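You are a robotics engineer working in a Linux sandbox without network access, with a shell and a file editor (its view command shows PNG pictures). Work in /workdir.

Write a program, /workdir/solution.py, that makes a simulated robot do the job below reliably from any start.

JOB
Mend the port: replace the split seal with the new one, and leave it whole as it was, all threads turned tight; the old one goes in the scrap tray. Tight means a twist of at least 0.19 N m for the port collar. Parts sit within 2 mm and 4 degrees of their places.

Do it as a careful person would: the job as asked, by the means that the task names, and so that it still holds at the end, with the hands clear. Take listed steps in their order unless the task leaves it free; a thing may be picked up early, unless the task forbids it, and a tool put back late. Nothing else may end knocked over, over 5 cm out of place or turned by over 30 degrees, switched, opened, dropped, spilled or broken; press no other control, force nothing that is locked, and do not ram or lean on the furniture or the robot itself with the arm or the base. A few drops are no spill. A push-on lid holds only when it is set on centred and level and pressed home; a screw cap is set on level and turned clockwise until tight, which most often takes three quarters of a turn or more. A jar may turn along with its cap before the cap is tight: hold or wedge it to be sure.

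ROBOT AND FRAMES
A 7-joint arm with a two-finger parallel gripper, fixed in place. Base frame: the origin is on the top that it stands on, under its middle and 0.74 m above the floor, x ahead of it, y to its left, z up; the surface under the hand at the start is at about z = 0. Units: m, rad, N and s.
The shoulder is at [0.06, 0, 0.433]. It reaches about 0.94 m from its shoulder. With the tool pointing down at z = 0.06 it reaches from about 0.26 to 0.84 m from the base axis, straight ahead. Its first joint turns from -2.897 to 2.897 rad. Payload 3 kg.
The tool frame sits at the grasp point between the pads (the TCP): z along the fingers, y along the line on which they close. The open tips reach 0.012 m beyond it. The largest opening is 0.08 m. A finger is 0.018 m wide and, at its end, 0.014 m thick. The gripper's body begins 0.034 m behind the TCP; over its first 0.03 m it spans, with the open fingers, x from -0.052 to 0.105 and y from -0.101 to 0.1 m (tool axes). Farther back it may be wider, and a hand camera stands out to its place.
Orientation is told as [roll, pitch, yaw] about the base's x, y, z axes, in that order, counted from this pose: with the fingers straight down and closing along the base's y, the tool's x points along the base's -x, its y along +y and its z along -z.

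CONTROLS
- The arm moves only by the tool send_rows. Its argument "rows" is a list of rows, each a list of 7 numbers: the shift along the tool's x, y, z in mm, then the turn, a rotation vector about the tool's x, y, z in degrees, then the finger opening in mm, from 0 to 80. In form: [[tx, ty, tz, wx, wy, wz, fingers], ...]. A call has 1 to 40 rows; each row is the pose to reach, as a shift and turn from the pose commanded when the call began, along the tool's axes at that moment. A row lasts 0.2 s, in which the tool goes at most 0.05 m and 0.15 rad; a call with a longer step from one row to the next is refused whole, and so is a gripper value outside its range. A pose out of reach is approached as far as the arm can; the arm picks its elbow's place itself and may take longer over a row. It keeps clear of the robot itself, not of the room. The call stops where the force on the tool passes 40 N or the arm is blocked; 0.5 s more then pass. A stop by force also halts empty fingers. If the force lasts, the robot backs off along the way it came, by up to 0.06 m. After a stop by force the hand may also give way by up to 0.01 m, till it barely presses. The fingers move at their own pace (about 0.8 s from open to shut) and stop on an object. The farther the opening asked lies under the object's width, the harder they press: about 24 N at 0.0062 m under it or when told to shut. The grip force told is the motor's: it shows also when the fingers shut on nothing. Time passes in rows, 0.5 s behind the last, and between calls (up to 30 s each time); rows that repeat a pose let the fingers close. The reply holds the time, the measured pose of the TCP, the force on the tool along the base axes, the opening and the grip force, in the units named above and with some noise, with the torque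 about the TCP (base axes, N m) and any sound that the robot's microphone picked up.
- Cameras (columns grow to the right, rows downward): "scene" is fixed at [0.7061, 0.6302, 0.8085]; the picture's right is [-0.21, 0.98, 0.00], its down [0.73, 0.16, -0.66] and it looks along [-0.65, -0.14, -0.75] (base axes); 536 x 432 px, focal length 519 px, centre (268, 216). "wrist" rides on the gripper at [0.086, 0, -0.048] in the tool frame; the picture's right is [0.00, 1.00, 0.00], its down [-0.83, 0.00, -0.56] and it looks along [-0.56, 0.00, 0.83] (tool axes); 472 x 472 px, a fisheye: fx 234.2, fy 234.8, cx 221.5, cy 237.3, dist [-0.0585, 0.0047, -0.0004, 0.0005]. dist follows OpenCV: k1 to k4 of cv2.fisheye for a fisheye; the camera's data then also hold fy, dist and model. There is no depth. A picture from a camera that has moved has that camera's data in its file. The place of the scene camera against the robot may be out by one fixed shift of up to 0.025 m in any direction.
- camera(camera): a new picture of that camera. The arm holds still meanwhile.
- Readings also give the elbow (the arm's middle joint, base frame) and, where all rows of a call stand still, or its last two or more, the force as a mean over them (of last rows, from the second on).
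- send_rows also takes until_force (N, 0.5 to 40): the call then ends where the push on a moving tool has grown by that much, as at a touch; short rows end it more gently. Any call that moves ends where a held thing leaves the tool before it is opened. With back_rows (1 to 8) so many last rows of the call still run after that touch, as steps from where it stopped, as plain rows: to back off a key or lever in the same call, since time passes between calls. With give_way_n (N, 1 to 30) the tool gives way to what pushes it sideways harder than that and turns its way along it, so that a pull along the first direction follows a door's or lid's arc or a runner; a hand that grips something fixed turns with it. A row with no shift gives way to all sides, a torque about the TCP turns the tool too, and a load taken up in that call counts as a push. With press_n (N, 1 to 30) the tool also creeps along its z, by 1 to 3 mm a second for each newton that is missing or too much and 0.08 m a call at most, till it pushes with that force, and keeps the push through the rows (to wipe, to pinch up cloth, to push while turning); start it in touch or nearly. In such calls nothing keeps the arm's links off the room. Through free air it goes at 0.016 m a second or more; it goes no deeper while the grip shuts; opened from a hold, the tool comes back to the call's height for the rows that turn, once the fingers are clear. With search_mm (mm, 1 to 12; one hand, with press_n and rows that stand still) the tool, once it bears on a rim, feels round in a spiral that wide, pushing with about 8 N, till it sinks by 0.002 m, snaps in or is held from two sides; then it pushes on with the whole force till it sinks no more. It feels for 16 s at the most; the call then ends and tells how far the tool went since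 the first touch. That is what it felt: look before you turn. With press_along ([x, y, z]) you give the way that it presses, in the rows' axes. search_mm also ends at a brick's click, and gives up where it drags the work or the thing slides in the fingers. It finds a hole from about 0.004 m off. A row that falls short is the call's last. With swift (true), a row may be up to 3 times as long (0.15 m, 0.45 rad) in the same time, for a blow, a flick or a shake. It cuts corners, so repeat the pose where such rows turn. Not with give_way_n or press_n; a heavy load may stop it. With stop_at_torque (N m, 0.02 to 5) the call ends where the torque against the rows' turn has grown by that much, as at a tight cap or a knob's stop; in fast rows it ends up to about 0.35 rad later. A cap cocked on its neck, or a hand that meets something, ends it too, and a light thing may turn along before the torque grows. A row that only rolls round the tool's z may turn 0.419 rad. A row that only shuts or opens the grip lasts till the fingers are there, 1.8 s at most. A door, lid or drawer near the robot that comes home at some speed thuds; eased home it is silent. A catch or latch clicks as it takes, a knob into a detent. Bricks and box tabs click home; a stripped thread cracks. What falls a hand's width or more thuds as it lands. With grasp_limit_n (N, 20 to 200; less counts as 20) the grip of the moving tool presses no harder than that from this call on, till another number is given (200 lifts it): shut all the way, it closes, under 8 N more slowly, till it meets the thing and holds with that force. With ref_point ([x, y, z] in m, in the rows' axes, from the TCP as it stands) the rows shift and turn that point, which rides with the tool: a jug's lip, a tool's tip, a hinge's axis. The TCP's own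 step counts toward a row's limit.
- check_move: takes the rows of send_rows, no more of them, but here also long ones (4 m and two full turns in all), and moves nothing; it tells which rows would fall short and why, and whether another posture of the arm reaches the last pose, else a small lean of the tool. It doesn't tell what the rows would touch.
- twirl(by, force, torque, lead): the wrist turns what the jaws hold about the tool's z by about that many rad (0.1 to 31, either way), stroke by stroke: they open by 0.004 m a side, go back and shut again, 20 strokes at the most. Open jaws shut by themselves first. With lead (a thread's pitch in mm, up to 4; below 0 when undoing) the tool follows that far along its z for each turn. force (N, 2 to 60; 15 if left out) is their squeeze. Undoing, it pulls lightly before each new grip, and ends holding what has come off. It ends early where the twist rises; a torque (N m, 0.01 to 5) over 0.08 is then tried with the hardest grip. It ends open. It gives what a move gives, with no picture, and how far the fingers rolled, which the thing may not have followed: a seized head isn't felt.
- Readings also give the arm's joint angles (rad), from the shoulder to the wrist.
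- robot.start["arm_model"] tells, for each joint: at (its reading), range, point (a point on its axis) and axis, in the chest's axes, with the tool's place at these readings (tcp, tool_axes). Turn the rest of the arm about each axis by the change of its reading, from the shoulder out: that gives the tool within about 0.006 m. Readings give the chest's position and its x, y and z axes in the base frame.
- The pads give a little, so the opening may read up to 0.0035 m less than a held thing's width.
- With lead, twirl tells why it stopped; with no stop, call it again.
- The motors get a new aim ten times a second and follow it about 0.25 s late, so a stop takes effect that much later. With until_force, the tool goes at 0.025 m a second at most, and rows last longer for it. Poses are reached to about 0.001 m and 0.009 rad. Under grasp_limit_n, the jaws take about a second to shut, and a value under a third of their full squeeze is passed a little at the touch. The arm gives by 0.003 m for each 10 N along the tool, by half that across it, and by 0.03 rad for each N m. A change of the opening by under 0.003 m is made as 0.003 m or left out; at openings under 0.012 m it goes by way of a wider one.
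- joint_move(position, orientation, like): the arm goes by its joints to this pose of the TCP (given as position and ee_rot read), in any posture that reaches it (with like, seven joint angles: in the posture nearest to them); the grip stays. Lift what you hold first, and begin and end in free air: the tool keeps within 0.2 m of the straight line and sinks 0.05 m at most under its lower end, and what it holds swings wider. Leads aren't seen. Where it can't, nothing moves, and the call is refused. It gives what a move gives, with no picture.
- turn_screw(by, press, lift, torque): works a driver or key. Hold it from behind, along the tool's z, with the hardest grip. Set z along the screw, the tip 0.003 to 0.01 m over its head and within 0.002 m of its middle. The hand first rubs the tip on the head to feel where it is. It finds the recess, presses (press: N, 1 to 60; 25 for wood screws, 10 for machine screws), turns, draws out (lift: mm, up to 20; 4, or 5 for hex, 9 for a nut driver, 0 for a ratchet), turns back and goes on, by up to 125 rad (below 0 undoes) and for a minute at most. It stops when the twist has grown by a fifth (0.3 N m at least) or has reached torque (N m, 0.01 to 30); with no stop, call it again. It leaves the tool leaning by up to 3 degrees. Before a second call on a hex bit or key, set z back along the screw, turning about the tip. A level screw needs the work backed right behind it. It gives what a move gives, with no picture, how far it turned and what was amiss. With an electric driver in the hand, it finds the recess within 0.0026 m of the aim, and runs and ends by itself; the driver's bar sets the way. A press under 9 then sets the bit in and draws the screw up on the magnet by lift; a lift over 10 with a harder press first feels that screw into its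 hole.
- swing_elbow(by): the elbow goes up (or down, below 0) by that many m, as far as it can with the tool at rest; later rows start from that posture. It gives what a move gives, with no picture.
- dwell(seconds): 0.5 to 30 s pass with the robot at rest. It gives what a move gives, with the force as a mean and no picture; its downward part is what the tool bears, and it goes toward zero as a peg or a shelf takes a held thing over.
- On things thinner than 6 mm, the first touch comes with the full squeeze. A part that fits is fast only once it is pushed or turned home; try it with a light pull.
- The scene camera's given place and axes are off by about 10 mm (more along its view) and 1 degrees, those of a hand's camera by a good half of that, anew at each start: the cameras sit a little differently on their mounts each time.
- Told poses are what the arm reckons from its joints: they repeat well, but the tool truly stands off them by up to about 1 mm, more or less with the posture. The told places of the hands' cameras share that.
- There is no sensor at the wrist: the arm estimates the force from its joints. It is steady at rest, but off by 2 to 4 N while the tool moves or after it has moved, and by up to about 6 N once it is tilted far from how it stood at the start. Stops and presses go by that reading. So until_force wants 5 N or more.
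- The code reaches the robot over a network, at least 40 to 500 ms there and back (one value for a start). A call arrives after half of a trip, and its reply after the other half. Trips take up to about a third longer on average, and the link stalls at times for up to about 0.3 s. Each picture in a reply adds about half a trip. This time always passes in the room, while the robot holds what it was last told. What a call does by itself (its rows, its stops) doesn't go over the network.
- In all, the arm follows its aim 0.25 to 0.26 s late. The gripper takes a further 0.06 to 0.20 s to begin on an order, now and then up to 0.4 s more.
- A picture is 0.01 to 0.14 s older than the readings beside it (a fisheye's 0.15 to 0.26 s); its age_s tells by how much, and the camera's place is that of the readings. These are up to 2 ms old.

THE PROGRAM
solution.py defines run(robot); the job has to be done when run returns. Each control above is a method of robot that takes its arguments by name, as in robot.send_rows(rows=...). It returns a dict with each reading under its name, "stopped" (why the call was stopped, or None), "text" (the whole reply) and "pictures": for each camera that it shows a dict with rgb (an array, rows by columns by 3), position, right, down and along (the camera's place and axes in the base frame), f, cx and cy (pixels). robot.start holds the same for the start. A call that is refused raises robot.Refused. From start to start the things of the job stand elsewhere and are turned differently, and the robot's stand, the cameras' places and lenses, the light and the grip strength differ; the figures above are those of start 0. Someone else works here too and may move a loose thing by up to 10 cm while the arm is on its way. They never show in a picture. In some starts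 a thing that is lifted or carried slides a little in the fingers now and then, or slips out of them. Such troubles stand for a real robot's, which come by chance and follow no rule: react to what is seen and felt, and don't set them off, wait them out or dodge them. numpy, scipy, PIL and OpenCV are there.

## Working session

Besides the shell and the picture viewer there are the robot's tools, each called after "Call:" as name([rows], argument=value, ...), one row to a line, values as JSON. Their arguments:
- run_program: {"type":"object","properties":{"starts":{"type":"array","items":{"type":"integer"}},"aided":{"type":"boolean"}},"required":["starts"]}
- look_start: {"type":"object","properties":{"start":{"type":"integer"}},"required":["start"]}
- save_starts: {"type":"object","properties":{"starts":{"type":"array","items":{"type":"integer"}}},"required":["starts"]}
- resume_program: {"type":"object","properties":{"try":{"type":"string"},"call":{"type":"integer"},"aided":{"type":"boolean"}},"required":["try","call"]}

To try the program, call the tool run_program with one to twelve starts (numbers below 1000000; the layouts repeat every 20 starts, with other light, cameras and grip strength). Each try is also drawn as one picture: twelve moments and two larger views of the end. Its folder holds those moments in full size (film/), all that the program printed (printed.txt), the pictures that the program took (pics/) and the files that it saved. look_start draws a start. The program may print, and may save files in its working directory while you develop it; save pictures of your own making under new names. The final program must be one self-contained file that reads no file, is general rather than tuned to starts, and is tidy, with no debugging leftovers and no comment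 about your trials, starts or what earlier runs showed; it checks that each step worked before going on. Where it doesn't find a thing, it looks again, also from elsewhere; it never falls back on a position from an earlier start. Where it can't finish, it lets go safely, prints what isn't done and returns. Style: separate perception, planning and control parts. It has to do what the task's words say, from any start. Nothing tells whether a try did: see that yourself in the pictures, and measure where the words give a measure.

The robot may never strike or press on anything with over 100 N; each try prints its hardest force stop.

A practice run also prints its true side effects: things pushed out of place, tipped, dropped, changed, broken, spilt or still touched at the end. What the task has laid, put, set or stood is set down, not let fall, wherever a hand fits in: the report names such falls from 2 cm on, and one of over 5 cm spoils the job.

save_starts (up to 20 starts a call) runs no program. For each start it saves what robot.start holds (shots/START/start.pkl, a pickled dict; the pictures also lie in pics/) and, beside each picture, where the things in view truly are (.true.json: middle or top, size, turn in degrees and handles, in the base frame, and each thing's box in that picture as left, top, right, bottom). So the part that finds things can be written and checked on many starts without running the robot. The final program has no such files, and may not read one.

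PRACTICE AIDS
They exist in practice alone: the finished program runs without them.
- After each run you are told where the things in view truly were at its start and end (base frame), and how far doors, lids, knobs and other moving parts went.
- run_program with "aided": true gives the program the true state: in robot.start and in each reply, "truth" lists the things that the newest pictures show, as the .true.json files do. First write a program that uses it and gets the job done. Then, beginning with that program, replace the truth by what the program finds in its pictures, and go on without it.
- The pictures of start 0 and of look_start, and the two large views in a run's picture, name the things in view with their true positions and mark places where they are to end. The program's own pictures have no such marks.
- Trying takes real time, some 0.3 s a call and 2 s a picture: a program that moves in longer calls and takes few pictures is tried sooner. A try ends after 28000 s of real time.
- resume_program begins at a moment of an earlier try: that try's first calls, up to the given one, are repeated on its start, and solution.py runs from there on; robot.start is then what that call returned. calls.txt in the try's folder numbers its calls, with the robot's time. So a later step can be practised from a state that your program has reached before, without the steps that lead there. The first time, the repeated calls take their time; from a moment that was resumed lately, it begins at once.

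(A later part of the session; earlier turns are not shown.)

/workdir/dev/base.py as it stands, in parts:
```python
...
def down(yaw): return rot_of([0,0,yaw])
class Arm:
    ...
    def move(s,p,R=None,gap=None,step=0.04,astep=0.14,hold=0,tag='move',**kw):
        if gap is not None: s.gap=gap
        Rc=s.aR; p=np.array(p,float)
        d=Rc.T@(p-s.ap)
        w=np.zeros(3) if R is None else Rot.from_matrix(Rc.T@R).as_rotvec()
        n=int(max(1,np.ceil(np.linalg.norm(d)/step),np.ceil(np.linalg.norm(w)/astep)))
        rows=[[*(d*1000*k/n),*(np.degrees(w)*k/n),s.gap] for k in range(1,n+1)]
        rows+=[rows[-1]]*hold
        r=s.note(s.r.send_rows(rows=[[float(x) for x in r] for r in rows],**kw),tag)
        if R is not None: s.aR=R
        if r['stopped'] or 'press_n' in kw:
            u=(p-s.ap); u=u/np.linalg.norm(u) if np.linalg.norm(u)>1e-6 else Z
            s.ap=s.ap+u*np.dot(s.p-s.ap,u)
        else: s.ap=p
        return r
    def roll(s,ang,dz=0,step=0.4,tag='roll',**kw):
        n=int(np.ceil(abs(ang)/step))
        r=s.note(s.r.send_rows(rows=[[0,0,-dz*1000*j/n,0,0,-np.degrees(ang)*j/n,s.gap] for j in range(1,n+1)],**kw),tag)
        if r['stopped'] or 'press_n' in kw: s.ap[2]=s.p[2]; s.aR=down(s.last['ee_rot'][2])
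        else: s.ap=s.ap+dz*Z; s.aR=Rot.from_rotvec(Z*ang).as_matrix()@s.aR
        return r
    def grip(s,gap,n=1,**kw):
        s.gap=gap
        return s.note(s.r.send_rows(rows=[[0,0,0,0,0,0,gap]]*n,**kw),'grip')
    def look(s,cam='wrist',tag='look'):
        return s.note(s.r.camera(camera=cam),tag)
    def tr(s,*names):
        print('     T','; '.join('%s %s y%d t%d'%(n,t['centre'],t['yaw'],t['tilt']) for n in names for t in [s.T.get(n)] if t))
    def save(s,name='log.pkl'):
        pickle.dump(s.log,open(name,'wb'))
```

View /workdir/dev/v.png

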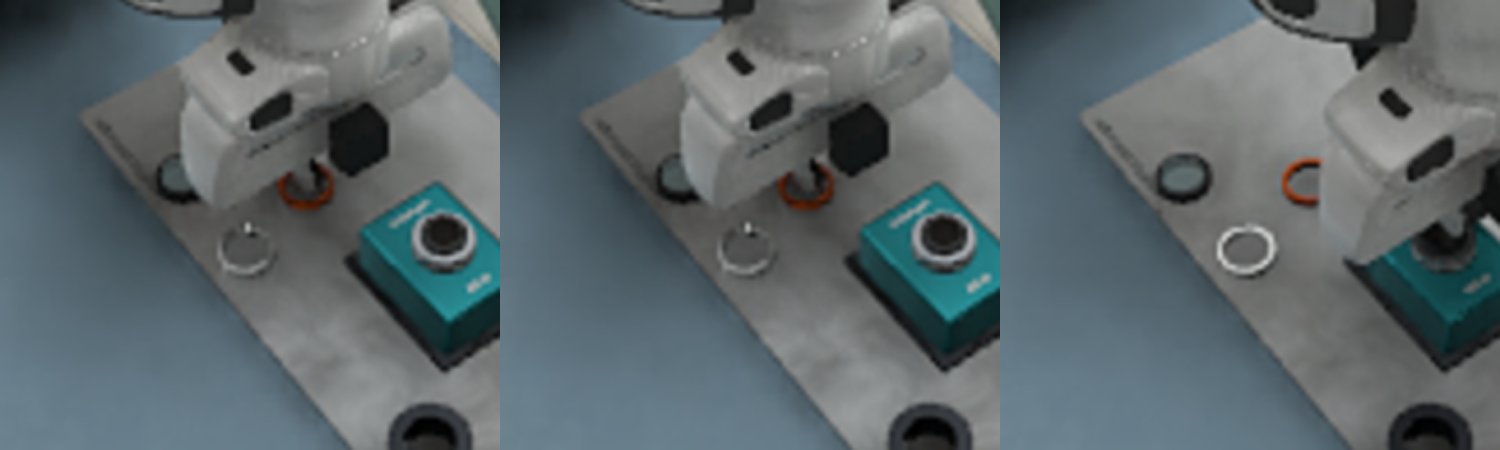

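```bash
cd /workdir; cat > dev/e12.py <<'E'
def run(robot):
    a=Arm(robot); a.aR=down(0); N='new seal'
    import io,contextlib
    def q(f,*x,**k):
        with contextlib.redirect_stdout(io.StringIO()): return f(*x,**k)
    def where():
        q(a.look); return np.array(a.T[N]['centre'])
    try:
        n=where()*[1,1,0]
        q(a.move,n+0.06*Z,down(0),gap=14)
        for d in (0.3,0.5,0.8,1.2,2,4,10):
            o=[]
            for ax in (0,2,0,2):
                for sg in (1,-1):
                    p=a.ap+np.eye(3)[ax]*sg*d/1000; q(a.move,p); o.append(1000*np.linalg.norm(a.p-p))
            print('step',d,np.round(o,1))
        Y=np.array([0,0.0175,0])
        for depth in (0.002,0.003,0.0045,0.007):
          for g in (0,3,4.5):
            out=[]
            for rep in range(3):
                z=0.0283-depth
                q(a.move,n+Y+(z+0.01)*Z,gap=14); q(a.move,n+Y+z*Z)
                r0=q(a.grip,g,n=2,grasp_limit_n=20); r=q(a.move,n+Y+(z+0.008)*Z,hold=8); w=where()
                q(a.move,n+Y+(z+0.0005)*Z,step=0.004) if w[2]>0.014 else None
                q(a.grip,14); q(a.move,n+Y+(z+0.012)*Z); m=where()
                out.append('d%.1f %.1f/%.0f>%.1f/%.0f %s t%d%s'%(28.3-1000*r0['position'][2],1000*r0['finger_gap'],r0['grip_force'],1000*r['finger_gap'],r['grip_force'],'held' if w[2]>0.016 else 'LOST',a.T[N]['tilt'],' STUCK' if m[2]>0.014 else ''))
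                if m[2]>0.014:
                    q(a.move,n+Y+z*Z,step=0.004); q(a.move,n+Y+[0,-0.003,0.0207],step=0.0015); q(a.move,a.ap+0.015*Z); m=where(); out[-1]+=' then %.3f'%m[2]
                n=m*[1,1,0]
            print(depth,g,' | '.join(out))
    finally:
        pass
E
cat dev/base.py dev/e12.py > solution.py
```

```text
(no output)
```

Call:
run_program(starts=[4], aided=true)

```text
start 4: the program ran to its end; ended at 513 s after 382 calls; force stops 0; side effects: none; picture: runs/014_start4/film.png
truly, at the start (base frame, m): new seal middle [0.397, 0.166, 0.012], turned 123.0 degrees; port window middle [0.52, 0.19, 0.076], turned 0.0 degrees; silver pressure ring middle [0.52, 0.19, 0.085], turned 0.0 degrees; port collar middle [0.52, 0.19, 0.076], turned 0.0 degrees; scrap tray top [0.72, 0.165, 0.012], turned 0.0 degrees; teal dive housing middle [0.52, 0.19, 0.039], turned 0.0 degrees; housing repair board middle [0.52, 0.195, 0.008], turned 0.0 degrees; housing port leaflet middle [0.523, 0.451, 0.133], turned -1.0 degrees; scrap tray middle [0.72, 0.165, 0.019], turned 0.0 degrees
truly, at the end (base frame, m): new seal middle [0.403, 0.193, 0.012], turned 132.0 degrees; port window middle [0.52, 0.19, 0.076], turned 0.0 degrees; silver pressure ring middle [0.52, 0.19, 0.085], turned 0.0 degrees; port collar middle [0.52, 0.19, 0.076], turned 0.0 degrees; scrap tray top [0.72, 0.165, 0.012], turned 0.0 degrees; teal dive housing middle [0.52, 0.19, 0.039], turned 0.0 degrees; housing repair board middle [0.52, 0.195, 0.008], turned 0.0 degrees; housing port leaflet middle [0.523, 0.451, 0.133], turned -1.0 degrees; scrap tray middle [0.72, 0.165, 0.019], turned 0.0 degrees
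start p=516.1 216.7 352.2 r=0.000 0.000 0.000 F=0.0 0.0 0.0 M=0.00 0.00 0.00 gap=80.0 gf=0.0 
step 0.3 [0.8 0.5 0.4 0.6 0.7 0.6 0.4 0.5]
step 0.5 [0.4 0.5 0.5 0.4 0.5 0.4 0.5 0.2]
step 0.8 [0.7 0.2 0.8 0.3 0.5 0.3 0.4 0.1]
step 1.2 [0.4 0.3 0.2 0.4 0.3 0.3 0.2 0.4]
step 2 [0.3 0.3 0.4 0.5 0.3 0.8 0.7 0.2]
step 4 [0.3 0.3 0.7 0.6 0.5 0.6 0.9 0.5]
step 10 [0.4 0.6 0.2 0.2 0.7 0.7 0.4 0.5]
0.002 0 d2.0 5.0/23>5.0/23 held t0 | d2.2 5.1/23>5.1/23 held t0 | d2.2 5.1/22>5.1/23 held t0
0.002 3 d2.0 5.2/18>5.2/19 held t0 | d2.1 5.2/19>5.2/19 held t0 | d1.6 5.2/19>5.2/19 held t0
0.002 4.5 d2.0 5.0/41>5.0/41 held t0 | d1.9 5.5/9>5.5/9 held t0 | d1.8 4.8/40>4.8/39 held t0
0.003 0 d3.1 5.0/22>5.0/23 held t0 | d3.3 5.0/23>5.0/23 held t0 | d3.0 5.0/23>5.0/23 held t0
0.003 3 d3.4 5.2/15>5.2/15 held t0 | d3.3 5.1/19>5.1/19 held t0 | d3.2 5.1/18>5.1/19 held t0
0.003 4.5 d2.9 5.7/6>5.7/6 held t0 | d3.3 5.6/7>5.6/7 held t0 | d3.4 6.9/0>5.4/10 held t0
0.0045 0 d4.6 5.0/22>5.0/22 held t0 | d4.6 5.0/22>5.0/22 held t0 | d4.6 5.0/23>5.0/22 held t0
0.0045 3 d4.4 4.8/44>5.2/14 held t0 | d4.7 5.1/15>5.2/14 held t0 | d4.6 5.2/14>5.2/14 held t0
0.0045 4.5 d4.2 4.8/41>4.8/41 held t0 | d4.3 5.4/10>5.4/10 held t0 | d4.6 4.8/40>4.8/40 held t0
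0.007 0 d6.5 5.0/22>5.0/22 held t0 | d6.5 5.0/22>5.0/23 held t0 | d7.1 5.3/23>5.3/23 held t0
0.007 3 d7.2 5.3/18>5.3/19 held t0 | d6.9 5.2/18>5.3/19 held t0 | d7.0 5.4/19>5.4/18 held t0
0.007 4.5 d6.5 5.5/6>5.5/6 held t0 | d6.4 6.4/0>5.0/41 held t0 | d7.4 5.7/10>5.7/10 held t0
```

```bash
cd /workdir
cat > dev/e13.py <<'E'
def run(robot):
    a=Arm(robot); H='teal dive housing'; N='new seal'
    def where(N):
        a.look(); return np.array(a.T[N]['centre'])*[1,1,0]
    try:
        c=where(H); n=where(N); Y=np.array([0,0.0175,0]); z=0.0283-0.003
        a.move(n+Y+0.05*Z,down(0),gap=14); a.move(n+Y+z*Z,step=0.01); a.grip(0,n=2,grasp_limit_n=20)
        a.move(n+Y+0.1*Z,step=0.02); a.move(c+Y+0.1*Z); a.move(c+Y+0.09*Z,tag='above'); a.look(); a.tr(N,H)
        for zz in (85,84,83,82,81,80,79,78):
            a.move(c+Y+zz/1000*Z,hold=2,tag='push'); a.look(); a.tr(N,H)
        a.grip(14); a.move(c+Y+0.1*Z,step=0.005); a.look(); a.tr(N,H)
        a.move(c+0.1*Z,gap=26); a.move(c+0.078*Z,step=0.001,until_force=6,tag='touch'); a.look(); a.tr(N,H)
        a.move(a.ap,hold=10,press_n=15,tag='press'); a.look(); a.tr(N,H)
        a.move(c+0.11*Z); a.look(); a.tr(N,H)
    finally:
        a.save()
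E
cat dev/base.py dev/e13.py > solution.py
```

```text
(no output)
```

Call:
resume_program(try="012_start4", call=117, aided=true)

```text
start 4: the program ran to its end; ended at 231 s after 35 calls; force stops 0; side effects: none; picture: runs/015_start4/film.png
truly, at the start (base frame, m): new seal middle [0.397, 0.166, 0.012], turned 123.0 degrees; port window middle [0.52, 0.19, 0.076], turned 0.0 degrees; silver pressure ring middle [0.52, 0.19, 0.085], turned 0.0 degrees; port collar middle [0.52, 0.19, 0.076], turned 0.0 degrees; scrap tray top [0.72, 0.165, 0.012], turned 0.0 degrees; teal dive housing middle [0.52, 0.19, 0.039], turned 0.0 degrees; housing repair board middle [0.52, 0.195, 0.008], turned 0.0 degrees; housing port leaflet middle [0.523, 0.451, 0.133], turned -1.0 degrees; scrap tray middle [0.72, 0.165, 0.019], turned 0.0 degrees
truly, at the end (base frame, m): new seal middle [0.52, 0.19, 0.068], turned 123.0 degrees; port window middle [0.341, 0.099, 0.015], turned 1.0 degrees; silver pressure ring middle [0.42, 0.1, 0.012], turned 1.0 degrees; port collar middle [0.62, 0.1, 0.026], turned -150.0 degrees; split seal middle [0.72, 0.165, 0.016], turned 0.0 degrees; scrap tray top [0.72, 0.165, 0.012], turned 0.0 degrees; teal dive housing middle [0.52, 0.19, 0.039], turned 0.0 degrees; housing repair board middle [0.52, 0.195, 0.008], turned 0.0 degrees; scrap tray middle [0.72, 0.165, 0.019], turned 0.0 degrees; housing port leaflet middle [0.523, 0.451, 0.133], turned -1.0 degrees
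89.3 r=0.000 0.003 0.002 F=0.4 0.3 1.3 M=-0.09 -0.04 0.04 gap=5.0 gf=23.1 
look pic 2
     T new seal [0.52, 0.191, 0.076] y124 t0; teal dive housing [0.52, 0.19, 0.039] y0 t0
push p=520.0 208.0 85.1 r=0.000 0.003 0.002 F=-0.7 0.0 0.7 M=-0.11 -0.12 0.04 gap=5.0 gf=23.3 
look pic 3
     T new seal [0.52, 0.191, 0.072] y124 t0; teal dive housing [0.52, 0.19, 0.039] y0 t0
push p=520.0 207.9 84.2 r=-0.002 0.003 0.002 F=-0.5 -1.0 1.0 M=-0.02 0.00 0.05 gap=5.1 gf=22.6 
look pic 4
     T new seal [0.52, 0.191, 0.071] y124 t1; teal dive housing [0.52, 0.19, 0.039] y0 t0
push p=520.0 207.9 84.2 r=-0.002 0.003 0.002 F=-1.2 -1.2 3.4 M=-0.03 0.00 0.04 gap=5.1 gf=23.6 
look pic 5
     T new seal [0.52, 0.191, 0.071] y124 t1; teal dive housing [0.52, 0.19, 0.039] y0 t0
push p=520.1 208.1 83.2 r=-0.002 0.003 0.000 F=-1.5 -1.0 4.4 M=-0.09 -0.02 0.08 gap=5.1 gf=23.1 
look pic 6
     T new seal [0.52, 0.191, 0.071] y123 t3; teal dive housing [0.52, 0.19, 0.039] y0 t0
push p=520.4 208.2 82.6 r=-0.002 0.003 0.000 F=-0.9 -1.0 4.0 M=-0.03 0.02 0.03 gap=5.1 gf=22.3 
look pic 7
     T new seal [0.52, 0.191, 0.07] y123 t4; teal dive housing [0.52, 0.19, 0.039] y0 t0
push p=520.2 208.2 81.4 r=-0.002 0.002 0.002 F=0.4 1.2 5.0 M=-0.07 0.02 0.06 gap=5.0 gf=22.7 
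look pic 8
     T new seal [0.52, 0.191, 0.07] y124 t6; teal dive housing [0.52, 0.19, 0.039] y0 t0
push p=520.2 208.3 81.3 r=-0.002 0.002 0.002 F=-2.0 -0.7 8.3 M=-0.08 0.03 0.04 gap=5.0 gf=23.2 
look pic 9
     T new seal [0.52, 0.191, 0.07] y123 t6; teal dive housing [0.52, 0.19, 0.039] y0 t0
push p=520.3 208.3 81.2 r=-0.002 0.002 0.002 F=-1.5 0.5 10.2 M=-0.08 0.04 0.03 gap=5.0 gf=22.8 
look pic 10
     T new seal [0.521, 0.191, 0.07] y123 t6; teal dive housing [0.52, 0.19, 0.039] y0 t0
grip p=520.1 208.2 81.3 r=-0.002 0.004 0.002 F=0.4 -0.4 0.2 M=0.05 0.01 0.04 gap=14.0 gf=0.0 
look pic 11
     T new seal [0.52, 0.191, 0.07] y124 t6; teal dive housing [0.52, 0.19, 0.039] y0 t0
touch p=520.1 190.0 87.5 r=-0.002 0.004 0.002 F=0.6 0.7 0.9 M=-0.09 0.15 -0.07 gap=26.0 gf=0.1 stopped in row 17: the force on the tool changed by as much 
look pic 12
     T new seal [0.52, 0.19, 0.07] y123 t4; teal dive housing [0.52, 0.19, 0.039] y0 t0
press p=520.2 190.1 84.3 r=-0.002 0.002 0.002 F=-2.0 -1.0 13.6 M=-0.21 0.10 -0.08 gap=26.1 gf=0.2 
look pic 13
     T new seal [0.52, 0.19, 0.068] y123 t0; teal dive housing [0.52, 0.19, 0.039] y0 t0
look pic 14
     T new seal [0.52, 0.19, 0.068] y123 t0; teal dive housing [0.52, 0.19, 0.039] y0 t0
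```

```bash
cd /workdir; tail -2 runs/015_start4/calls.txt; cat > dev/e14.py <<'E'
def run(robot):
    a=Arm(robot); H='teal dive housing'
    import io,contextlib
    def q(f,*x,**k):
        with contextlib.redirect_stdout(io.StringIO()): return f(*x,**k)
    def where(N):
        q(a.look); return np.array(a.T[N]['centre'])*[1,1,0]
    def see(*n): q(a.look); a.tr(*n)
    try:
        c=where(H)
        for N,zg,zs in (('port window',0.0245,0.0855),('silver pressure ring',0.0213,0.0943)):
            a.move(a.ap*[1,1,0]+0.13*Z); a.move([0.42,0.12,0.13],down(0),gap=55); n=where(N)
            a.move(n+0.13*Z); a.move(n+0.05*Z); q(a.look); a.move(n+zg*Z,step=0.01); q(a.grip,0)
            a.move(n+0.12*Z,step=0.02); a.move(c+0.12*Z); a.move(c+(zs+0.008)*Z); q(a.look)
            a.move(c+(zs-0.004)*Z,step=0.001,until_force=5,tag='touch'); see(N)
            a.move(a.ap,hold=8,press_n=12,tag='press'); see(N)
            q(a.grip,55); a.move(c+0.125*Z,step=0.01); see(N)
        N='port collar'; n=where(N); a.move(c+0.15*Z,gap=70); a.move(n+0.15*Z,down(1.2));a.move(n+0.15*Z,down(2.6)); a.move(n+0.07*Z); q(a.look); a.move(n+0.035*Z,step=0.01); a.grip(0,grasp_limit_n=30)
        a.move(n+0.135*Z,step=0.02); a.move(c+0.135*Z); a.move(c+0.122*Z); q(a.look)
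        a.move(c+0.08*Z,step=0.002,until_force=5,tag='touch'); see(N)
        for k in range(9):
            r=a.roll(-np.pi,dz=-0.00075,step=0.15,stop_at_torque=0.15); see(N)
            if r['stopped']: break
            q(a.grip,62); a.roll(np.pi,tag='move'); q(a.grip,0)
        for k in range(12):
            r=a.roll(-0.04,tag='nudge'); q(robot.dwell,seconds=0.5)
            if abs(r['moment'][2])>0.5: break
        see(N,H)
    finally:
        a.save()
E
cat dev/base.py dev/e14.py > solution.py
```

```text
151 229.8 s send_rows
152 230.2 s camera
```

Call:
resume_program(try="015_start4", call=151, aided=true)

```text
start 4: the program ran to its end; ended at 362 s after 85 calls; force stops 0; side effects: port collar is still touched; picture: runs/016_start4/film.png
truly, at the start (base frame, m): new seal middle [0.397, 0.166, 0.012], turned 123.0 degrees; port window middle [0.52, 0.19, 0.076], turned 0.0 degrees; silver pressure ring middle [0.52, 0.19, 0.085], turned 0.0 degrees; port collar middle [0.52, 0.19, 0.076], turned 0.0 degrees; scrap tray top [0.72, 0.165, 0.012], turned 0.0 degrees; teal dive housing middle [0.52, 0.19, 0.039], turned 0.0 degrees; housing repair board middle [0.52, 0.195, 0.008], turned 0.0 degrees; housing port leaflet middle [0.523, 0.451, 0.133], turned -1.0 degrees; scrap tray middle [0.72, 0.165, 0.019], turned 0.0 degrees
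truly, at the end (base frame, m): port window middle [0.52, 0.191, 0.076], turned 0.0 degrees; silver pressure ring middle [0.52, 0.191, 0.085], turned 0.0 degrees; port collar middle [0.52, 0.19, 0.079], turned -79.0 degrees; split seal middle [0.72, 0.165, 0.016], turned 0.0 degrees; scrap tray top [0.72, 0.165, 0.012], turned 0.0 degrees; teal dive housing middle [0.52, 0.19, 0.039], turned -1.0 degrees; housing repair board middle [0.52, 0.195, 0.008], turned 0.0 degrees; scrap tray middle [0.72, 0.165, 0.019], turned 0.0 degrees; housing port leaflet middle [0.523, 0.451, 0.133], turned -1.0 degrees
.4 190.8 85.1 r=0.000 -0.002 0.000 F=-4.7 -0.7 10.7 M=-0.14 -0.17 -0.03 gap=39.4 gf=16.6 
     T port window [0.521, 0.19, 0.077] y1 t0
     T port window [0.521, 0.19, 0.077] y1 t0
touch p=520.8 190.6 93.2 r=0.000 0.000 0.000 F=-0.6 0.2 1.5 M=0.02 -0.10 0.06 gap=39.0 gf=16.5 stopped in row 9: the force on the tool changed by as much a
     T silver pressure ring [0.52, 0.19, 0.085] y1 t0
press p=521.4 191.3 93.3 r=-0.002 -0.004 0.000 F=-1.5 -1.2 11.1 M=-0.05 -0.04 0.06 gap=39.0 gf=16.7 
     T silver pressure ring [0.521, 0.191, 0.085] y1 t0
     T silver pressure ring [0.521, 0.191, 0.085] y1 t0
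grip p=619.9 100.7 29.3 r=0.004 0.000 2.601 F=0.8 -0.8 0.3 M=0.00 0.09 -0.07 gap=50.6 gf=26.3 
touch p=520.3 190.6 83.8 r=0.002 0.004 2.600 F=0.7 0.2 0.4 M=-0.15 -0.10 -0.03 gap=50.6 gf=26.3 stopped in row 19: the force on the tool changed by as much 
     T port collar [0.52, 0.19, 0.08] y-151 t0
roll p=520.7 190.2 83.1 r=0.002 0.000 -0.539 F=0.0 0.1 -0.8 M=0.01 0.01 -0.01 gap=50.6 gf=26.5 
     T port collar [0.521, 0.19, 0.079] y29 t0
roll p=520.5 190.0 82.8 r=0.003 0.000 1.195 F=-1.0 -0.3 1.2 M=0.02 -0.12 -0.01 gap=50.6 gf=27.0 stopped in row 10: the torque grew by the amount asked; the 
     T port collar [0.521, 0.19, 0.079] y-51 t0
nudge p=520.2 190.1 82.8 r=0.002 0.000 1.157 F=1.2 0.1 -0.3 M=-0.13 -0.13 0.06 gap=50.6 gf=26.4 
nudge p=520.0 190.5 82.8 r=0.002 0.000 1.115 F=1.0 0.0 0.2 M=0.02 0.07 -0.03 gap=50.6 gf=26.0 
nudge p=520.0 190.5 82.8 r=0.003 0.000 1.075 F=-1.2 0.4 -0.9 M=-0.10 -0.15 -0.06 gap=50.6 gf=26.2 
nudge p=520.0 190.5 82.8 r=0.003 0.000 1.037 F=0.2 -0.3 -0.9 M=-0.01 -0.14 -0.07 gap=50.6 gf=26.2 
nudge p=520.0 190.5 82.8 r=0.003 0.000 0.991 F=1.5 1.8 0.7 M=-0.22 0.09 0.09 gap=50.6 gf=26.5 
nudge p=520.0 190.5 82.8 r=0.004 0.000 0.951 F=0.8 0.7 0.4 M=0.03 0.10 0.03 gap=50.6 gf=26.6 
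nudge p=520.0 190.5 82.8 r=0.003 0.000 0.917 F=0.0 0.4 1.6 M=-0.06 0.05 0.04 gap=50.6 gf=26.6 
nudge p=520.0 190.5 82.8 r=0.004 0.000 0.871 F=2.4 0.5 0.9 M=-0.05 0.21 -0.05 gap=50.6 gf=26.0 
nudge p=520.0 190.5 82.8 r=0.004 0.000 0.831 F=1.0 0.9 -0.3 M=-0.03 0.06 -0.02 gap=50.6 gf=26.1 
nudge p=520.0 190.5 82.7 r=0.004 0.000 0.798 F=2.3 0.8 -0.8 M=-0.06 0.26 -0.08 gap=50.6 gf=26.0 
nudge p=520.0 190.5 82.7 r=0.003 -0.002 0.757 F=2.2 -0.7 0.0 M=0.06 0.18 0.01 gap=50.5 gf=26.2 
nudge p=520.0 190.5 82.7 r=0.004 -0.002 0.719 F=0.7 0.2 0.5 M=-0.10 0.02 0.05 gap=50.5 gf=26.2 
     T port collar [0.52, 0.19, 0.079] y-79 t0; teal dive housing [0.52, 0.19, 0.039] y0 t0
```

```bash
cd /workdir; tail -2 runs/016_start4/calls.txt; cat > dev/e15.py <<'E'
def run(robot):
    a=Arm(robot); H='teal dive housing'; N='port collar'; a.gap=0
    import io,contextlib
    def q(f,*x,**k):
        with contextlib.redirect_stdout(io.StringIO()): return f(*x,**k)
    def see(*n): q(a.look); a.tr(*n)
    try:
        for k in range(9):
            q(a.grip,62); a.roll(2.6-a.last['ee_rot'][2],tag='move'); q(a.grip,0)
            r=a.roll(-np.pi,dz=-0.00075,step=0.1,stop_at_torque=0.28); see(N,H)
            if r['stopped']: break
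        for k in range(14):
            r=a.roll(-0.02,tag='nudge')
            if abs(r['moment'][2])>0.6: break
        see(N,H); a.grip(62); see(N,H); a.grip(0)
        for k in range(8):
            r=a.roll(0.02,tag='undo')
        see(N,H)
    finally:
        a.save()
E
cat dev/base.py dev/e15.py > solution.py
```

```text
235 361.3 s dwell
236 361.6 s camera
```

Call:
resume_program(try="016_start4", call=235, aided=true)

```text
start 4: the program ran to its end; ended at 448 s after 42 calls; force stops 0; side effects: port collar is still touched; picture: runs/017_start4/film.png
truly, at the start (base frame, m): new seal middle [0.397, 0.166, 0.012], turned 123.0 degrees; port window middle [0.52, 0.19, 0.076], turned 0.0 degrees; silver pressure ring middle [0.52, 0.19, 0.085], turned 0.0 degrees; port collar middle [0.52, 0.19, 0.076], turned 0.0 degrees; scrap tray top [0.72, 0.165, 0.012], turned 0.0 degrees; teal dive housing middle [0.52, 0.19, 0.039], turned 0.0 degrees; housing repair board middle [0.52, 0.195, 0.008], turned 0.0 degrees; housing port leaflet middle [0.523, 0.451, 0.133], turned -1.0 degrees; scrap tray middle [0.72, 0.165, 0.019], turned 0.0 degrees
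truly, at the end (base frame, m): port window middle [0.52, 0.191, 0.076], turned 2.0 degrees; silver pressure ring middle [0.52, 0.191, 0.085], turned 1.0 degrees; port collar middle [0.52, 0.19, 0.076], turned -144.0 degrees; split seal middle [0.72, 0.165, 0.016], turned 0.0 degrees; scrap tray top [0.72, 0.165, 0.012], turned 0.0 degrees; teal dive housing middle [0.52, 0.19, 0.039], turned 1.0 degrees; housing repair board middle [0.52, 0.195, 0.008], turned 0.0 degrees; scrap tray middle [0.72, 0.165, 0.019], turned 0.0 degrees; housing port leaflet middle [0.523, 0.451, 0.133], turned -1.0 degrees
1 t0; teal dive housing [0.52, 0.19, 0.039] y-1 t0
roll p=520.1 190.4 81.0 r=0.000 0.000 -0.546 F=0.4 -0.6 1.7 M=-0.01 0.09 -0.08 gap=50.9 gf=26.4 
     T port collar [0.52, 0.19, 0.077] y-79 t0; teal dive housing [0.52, 0.19, 0.039] y0 t0
roll p=520.0 190.4 80.5 r=0.002 -0.002 -0.536 F=1.0 -0.5 0.5 M=-0.08 0.08 -0.01 gap=50.9 gf=26.7 
     T port collar [0.52, 0.19, 0.077] y101 t0; teal dive housing [0.52, 0.19, 0.039] y-1 t0
roll p=520.0 190.5 79.2 r=0.000 0.000 -0.538 F=0.0 -0.1 0.3 M=-0.09 -0.14 -0.09 gap=50.9 gf=26.4 
     T port collar [0.52, 0.19, 0.076] y-79 t0; teal dive housing [0.52, 0.19, 0.039] y0 t0
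roll p=519.8 189.8 79.0 r=0.002 -0.004 1.384 F=-0.3 1.3 0.2 M=-0.12 -0.05 -0.06 gap=50.9 gf=26.1 stopped in row 13: the torque grew by the amount asked; the 
     T port collar [0.52, 0.19, 0.076] y-149 t0; teal dive housing [0.52, 0.19, 0.039] y0 t0
nudge p=519.8 189.9 79.0 r=0.002 -0.003 1.370 F=0.1 1.1 0.4 M=-0.08 0.00 0.07 gap=50.9 gf=26.4 
nudge p=519.9 190.1 79.0 r=0.002 -0.003 1.354 F=1.1 0.7 0.6 M=-0.07 0.03 0.32 gap=50.9 gf=26.3 
nudge p=519.9 190.1 79.0 r=0.002 -0.004 1.336 F=0.3 0.0 -0.1 M=0.00 0.02 0.35 gap=50.9 gf=26.2 
nudge p=519.9 190.1 79.0 r=0.002 -0.003 1.326 F=1.3 -0.8 0.4 M=0.02 0.03 0.71 gap=50.9 gf=26.2 
     T port collar [0.52, 0.19, 0.076] y-152 t0; teal dive housing [0.52, 0.19, 0.039] y-1 t0
grip p=519.7 190.1 78.7 r=0.002 -0.003 1.305 F=1.1 -0.1 0.2 M=0.02 0.20 0.04 gap=61.9 gf=0.1 
     T port collar [0.52, 0.19, 0.076] y-152 t0; teal dive housing [0.52, 0.19, 0.039] y-1 t0
grip p=519.8 190.1 78.7 r=0.002 -0.003 1.305 F=0.7 -0.0 -0.1 M=0.04 0.17 0.05 gap=51.0 gf=26.0 
undo p=519.8 190.0 78.7 r=0.002 -0.004 1.319 F=1.1 0.9 -0.2 M=-0.11 0.18 -0.10 gap=51.0 gf=25.9 
undo p=519.8 190.1 78.7 r=0.001 -0.004 1.339 F=0.7 0.7 -0.7 M=-0.09 0.12 -0.32 gap=51.0 gf=26.4 
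undo p=519.8 190.1 78.7 r=0.001 -0.004 1.356 F=0.7 1.2 0.3 M=-0.08 0.03 -0.29 gap=51.0 gf=26.4 
undo p=519.8 190.1 78.7 r=0.002 -0.003 1.372 F=-0.3 0.7 0.3 M=0.00 -0.03 -0.28 gap=51.0 gf=26.3 
undo p=519.8 190.1 78.7 r=0.001 -0.003 1.393 F=1.4 1.0 0.3 M=-0.09 0.13 -0.31 gap=51.0 gf=26.0 
undo p=519.9 190.1 78.8 r=0.002 -0.004 1.414 F=1.4 0.7 -0.7 M=-0.13 0.15 -0.35 gap=51.0 gf=26.4 
undo p=519.9 190.1 78.8 r=0.002 -0.004 1.437 F=1.3 0.6 0.7 M=-0.15 0.06 -0.39 gap=51.0 gf=26.5 
undo p=519.9 190.1 78.8 r=0.002 -0.003 1.452 F=0.6 1.1 -0.4 M=-0.18 0.01 -0.31 gap=51.0 gf=26.2 
     T port collar [0.52, 0.19, 0.076] y-144 t0; teal dive housing [0.52, 0.19, 0.039] y1 t0
```

```bash
cd /workdir; tail -2 runs/017_start4/calls.txt; cat > dev/e16.py <<'E'
def run(robot):
    a=Arm(robot); H='teal dive housing'; N='port collar'; a.gap=0
    import io,contextlib
    def q(f,*x,**k):
        with contextlib.redirect_stdout(io.StringIO()): return f(*x,**k)
    def see(*n): q(a.look); a.tr(*n)
    try:
        o=[]
        for k in range(16):
            r=q(a.roll,0.04); o.append('%.2f:%.2f'%(r['ee_rot'][2],r['moment'][2]))
        print(' '.join(o)); see(N,H); o=[]
        for k in range(45):
            r=q(a.roll,-0.04 if k<14 else -0.02); o.append('%.2f:%.2f'%(r['ee_rot'][2],r['moment'][2]))
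            if 'sound' in r['text'] or r['stopped']: print(k,r['text'].split('\n')[-1],r['stopped'],[l for l in r['text'].split('\n') if 'sound' in l])
            if k%10==9: see(N,H)
        print(' '.join(o)); see(N,H); a.grip(62)
    finally:
        a.save()
E
cat dev/base.py dev/e16.py > solution.py
```

```text
276 447.7 s send_rows
277 448.1 s camera
```

Call:
resume_program(try="017_start4", call=276, aided=true)

```text
start 4: the program ran to its end; ended at 522 s after 68 calls; force stops 0; side effects: none; picture: runs/018_start4/film.png
truly, at the start (base frame, m): new seal middle [0.397, 0.166, 0.012], turned 123.0 degrees; port window middle [0.52, 0.19, 0.076], turned 0.0 degrees; silver pressure ring middle [0.52, 0.19, 0.085], turned 0.0 degrees; port collar middle [0.52, 0.19, 0.076], turned 0.0 degrees; scrap tray top [0.72, 0.165, 0.012], turned 0.0 degrees; teal dive housing middle [0.52, 0.19, 0.039], turned 0.0 degrees; housing repair board middle [0.52, 0.195, 0.008], turned 0.0 degrees; housing port leaflet middle [0.523, 0.451, 0.133], turned -1.0 degrees; scrap tray middle [0.72, 0.165, 0.019], turned 0.0 degrees
truly, at the end (base frame, m): port window middle [0.52, 0.191, 0.076], turned 0.0 degrees; silver pressure ring middle [0.52, 0.191, 0.085], turned -1.0 degrees; port collar middle [0.52, 0.19, 0.076], turned -152.0 degrees; split seal middle [0.72, 0.165, 0.016], turned 0.0 degrees; scrap tray top [0.72, 0.165, 0.012], turned 0.0 degrees; teal dive housing middle [0.52, 0.19, 0.039], turned -1.0 degrees; housing repair board middle [0.52, 0.195, 0.008], turned 0.0 degrees; scrap tray middle [0.72, 0.165, 0.019], turned 0.0 degrees; housing port leaflet middle [0.523, 0.451, 0.133], turned -1.0 degrees
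start p=519.9 189.9 78.8 r=0.002 -0.004 1.452 F=0.6 1.1 -0.4 M=-0.18 0.01 -0.31 gap=51.0 gf=26.2 
1.50:-0.36 1.54:-0.26 1.58:-0.20 1.62:-0.25 1.66:-0.17 1.70:-0.19 1.74:-0.12 1.78:-0.11 1.83:-0.15 1.86:-0.18 1.90:-0.07 1.95:-0.12 1.99:-0.06 2.03:-0.04 2.06:-0.06 2.10:-0.09
     T port collar [0.52, 0.19, 0.076] y-107 t0; teal dive housing [0.52, 0.19, 0.039] y1 t0
     T port collar [0.52, 0.19, 0.076] y-130 t0; teal dive housing [0.52, 0.19, 0.039] y0 t0
     T port collar [0.52, 0.19, 0.076] y-145 t0; teal dive housing [0.52, 0.19, 0.039] y-1 t0
     T port collar [0.52, 0.19, 0.076] y-152 t0; teal dive housing [0.52, 0.19, 0.039] y-1 t0
     T port collar [0.52, 0.19, 0.076] y-152 t0; teal dive housing [0.52, 0.19, 0.039] y-1 t0
2.06:-0.07 2.02:0.06 1.98:-0.03 1.94:0.01 1.91:-0.05 1.87:-0.01 1.82:-0.13 1.78:0.00 1.75:0.08 1.71:0.05 1.67:0.12 1.63:0.03 1.59:0.02 1.55:0.13 1.53:0.21 1.51:0.20 1.49:0.19 1.48:0.17 1.45:0.28 1.44:0.28 1.41:0.23 1.40:0.34 1.38:0.30 1.36:0.31 1.33:0.33 1.32:0.28 1.30:0.60 1.29:0.88 1.27:0.79 1.25:0.69 1.23:0.65 1.20:0.67 1.19:0.70 1.16:0.51 1.15:0.41 1.11:0.09 1.09:0.15 1.07:0.34 1.07:0.74 1.05:0.94 1.04:0.91 1.01:0.94 1.00:1.16 0.97:0.94 0.95:1.05
     T port collar [0.52, 0.19, 0.076] y-152 t0; teal dive housing [0.52, 0.19, 0.039] y-1 t0
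grip p=520.0 190.3 79.2 r=0.000 -0.005 0.918 F=0.6 0.1 0.1 M=0.05 0.08 -0.07 gap=61.8 gf=0.0
```

```bash
cd /workdir
python3 - <<'E'
s=open('dev/base.py').read()
s=s.replace("""        Rc=s.aR; p=np.array(p,float)
""","""        if s.free and np.linalg.norm(s.p-s.ap)>0.0012: s.ap=s.p
        s.free=not kw
        Rc=s.aR; p=np.array(p,float)
""").replace("    verb=60\n","    verb=60; free=False\n")
open('dev/base.py','w').write(s)
E
cat > dev/e17.py <<'E'
import io,contextlib
def q(f,*x,**k):
    with contextlib.redirect_stdout(io.StringIO()): return f(*x,**k)
def run(robot):
    a=Arm(robot); H='teal dive housing'; XY=np.array([1,1,0.])
    def look(tag): q(a.look,tag=tag)
    def at(N): return np.array(a.T[N]['centre'])*XY
    def ex(y): return np.array([np.cos(y),np.sin(y),0])
    def over(p,z,y,tag): a.move(p*XY+0.086*ex(y)+z*Z,down(y),hold=2); look(tag)
    def go(p,z,tag=None,**k):
        a.move(p*XY+z*Z,hold=2 if tag else 0,**k)
        if tag: look(tag)
    try:
        c=at(H)
        a.move(a.p*XY+0.36*Z,down(0)); over(c,0.36,0,'survey'); look2=q(a.look,'scene','scene')
        over(c,0.22,0,'cal')
        for y in (-1.2,0,1.57,3.14):
            over(c,0.135,y,'cal'); go(c,0.125,'cal')
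        a.move(c+0.125*Z,down(1.57)); a.move(c+0.125*Z,down(0),gap=65); go(c,0.085,'pre:port collar',step=0.01)
        for k in range(7):
            q(a.grip,0,grasp_limit_n=30); q(a.roll,np.pi,dz=0.00075); q(a.grip,65); q(a.roll,-np.pi)
        q(a.grip,0); spots={'port collar':c+[0.12,0.06,0],'silver pressure ring':c+[-0.14,-0.085,0],'port window':c+[0.12,-0.085,0]}
        if np.linalg.norm(at('new seal')-spots['silver pressure ring'])<0.08: spots['silver pressure ring']=c+[-0.14,0.05,0]
        zt={'port collar':0.09,'silver pressure ring':0.0943,'port window':0.0855}; zg={}
        for N in spots:
            if N!='port collar':
                over(c,0.135,0,'stack:'+N); a.gap=55; go(c,0.125,'stack:'+N); go(c,zt[N],step=0.01); q(a.grip,0,grasp_limit_n=20); look('grip:'+N)
            go(c,0.135,'held:'+N,step=0.01); s=spots[N]; a.move(s+0.135*Z,down(0)); go(s,0.05,'held:'+N)
            q(a.move,s+0.015*Z,step=0.002,until_force=5); zg[N]=a.p[2]; q(a.grip,65 if N=='port collar' else 55); go(s,0.065,'near:'+N,step=0.01); go(s,0.135); over(s,0.135,0,'over:'+N)
        N='split seal'; Y=np.array([0,0.017,0])
        over(c,0.135,0,'stack:'+N); a.gap=14; go(c+Y,0.11,'stack:'+N); go(c+Y,0.087); q(a.move,c+Y+0.078*Z,step=0.001,until_force=5); q(a.grip,0,n=2); look('grip:'+N)
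        go(c+Y,0.115,'held:'+N,step=0.005); t=at('scrap tray'); go(t+Y,0.115); go(t+Y,0.045,'held:'+N); q(a.move,t+Y+0.02*Z,step=0.001,until_force=5); q(a.grip,14); go(t+Y,0.06,'near:'+N,step=0.01); go(t,0.135); over(t,0.135,np.pi/2,'over:'+N); a.move(t+0.135*Z,down(0))
        over(c,0.135,0,'stack:spigot'); go(c,0.11,'stack:spigot'); go(c,0.135)
        N='new seal'; over(at(N),0.135,0,'over:'+N); n=at(N); go(n+Y,0.135); go(n+Y,0.055,'near:'+N); go(n+Y,0.025,step=0.01); q(a.grip,0,n=2); look('grip:'+N); go(n+Y,0.115,'held:'+N,step=0.02)
        c=at(H); go(c+Y,0.115,'held:'+N); go(c+Y,0.09,'held:'+N); q(a.move,c+Y+0.078*Z,step=0.001,until_force=5); q(a.grip,14); go(c+Y,0.11,'stack:'+N,step=0.01); a.gap=26; go(c,0.1)
        q(a.move,c+0.078*Z,step=0.001,until_force=6); a.move(a.ap,hold=10,press_n=15,tag='press'); go(c,0.11); go(c,0.112,'stack:'+N); over(c,0.135,0,'stack:'+N); a.tr(N,H)
        for N in ('port window','silver pressure ring','port collar'):
            a.gap=65 if N=='port collar' else 55
            over(spots[N],0.135,0,'over:'+N); s=at(N); go(s,0.135); go(s,0.065,'near:'+N); go(s,zg[N]+0.0005,step=0.01); q(a.grip,0,grasp_limit_n=30 if N=='port collar' else 20); look('grip:'+N)
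            go(s,0.135,'held:'+N,step=0.02); over(c,0.135,0,'held:'+N); c=at(H); go(c,0.135,'held:'+N); go(c,zt[N]+(0.033 if N=='port collar' else 0.008),'held:'+N)
            a.move(c+(zt[N]-0.01)*Z,step=0.002,until_force=5,tag='touch')
            if N=='port collar': break
            a.move(a.ap,hold=8,press_n=12,tag='press'); q(a.grip,55); go(c,0.12,step=0.01); go(c,0.125,'stack:'+N); a.tr(N,H)
        for k in range(9):
            q(a.grip,62); q(a.roll,np.pi); q(a.grip,0)
            r=a.roll(-np.pi,dz=-0.00075,step=0.2,stop_at_torque=0.35)
            if r['stopped']: break
        q(a.grip,65); go(c,0.125,'done',step=0.01); go(c,0.2); over(c,0.3,0,'done')
    finally:
        a.save()
E
cat dev/base.py dev/e17.py > solution.py
```

```text
(no output)
```

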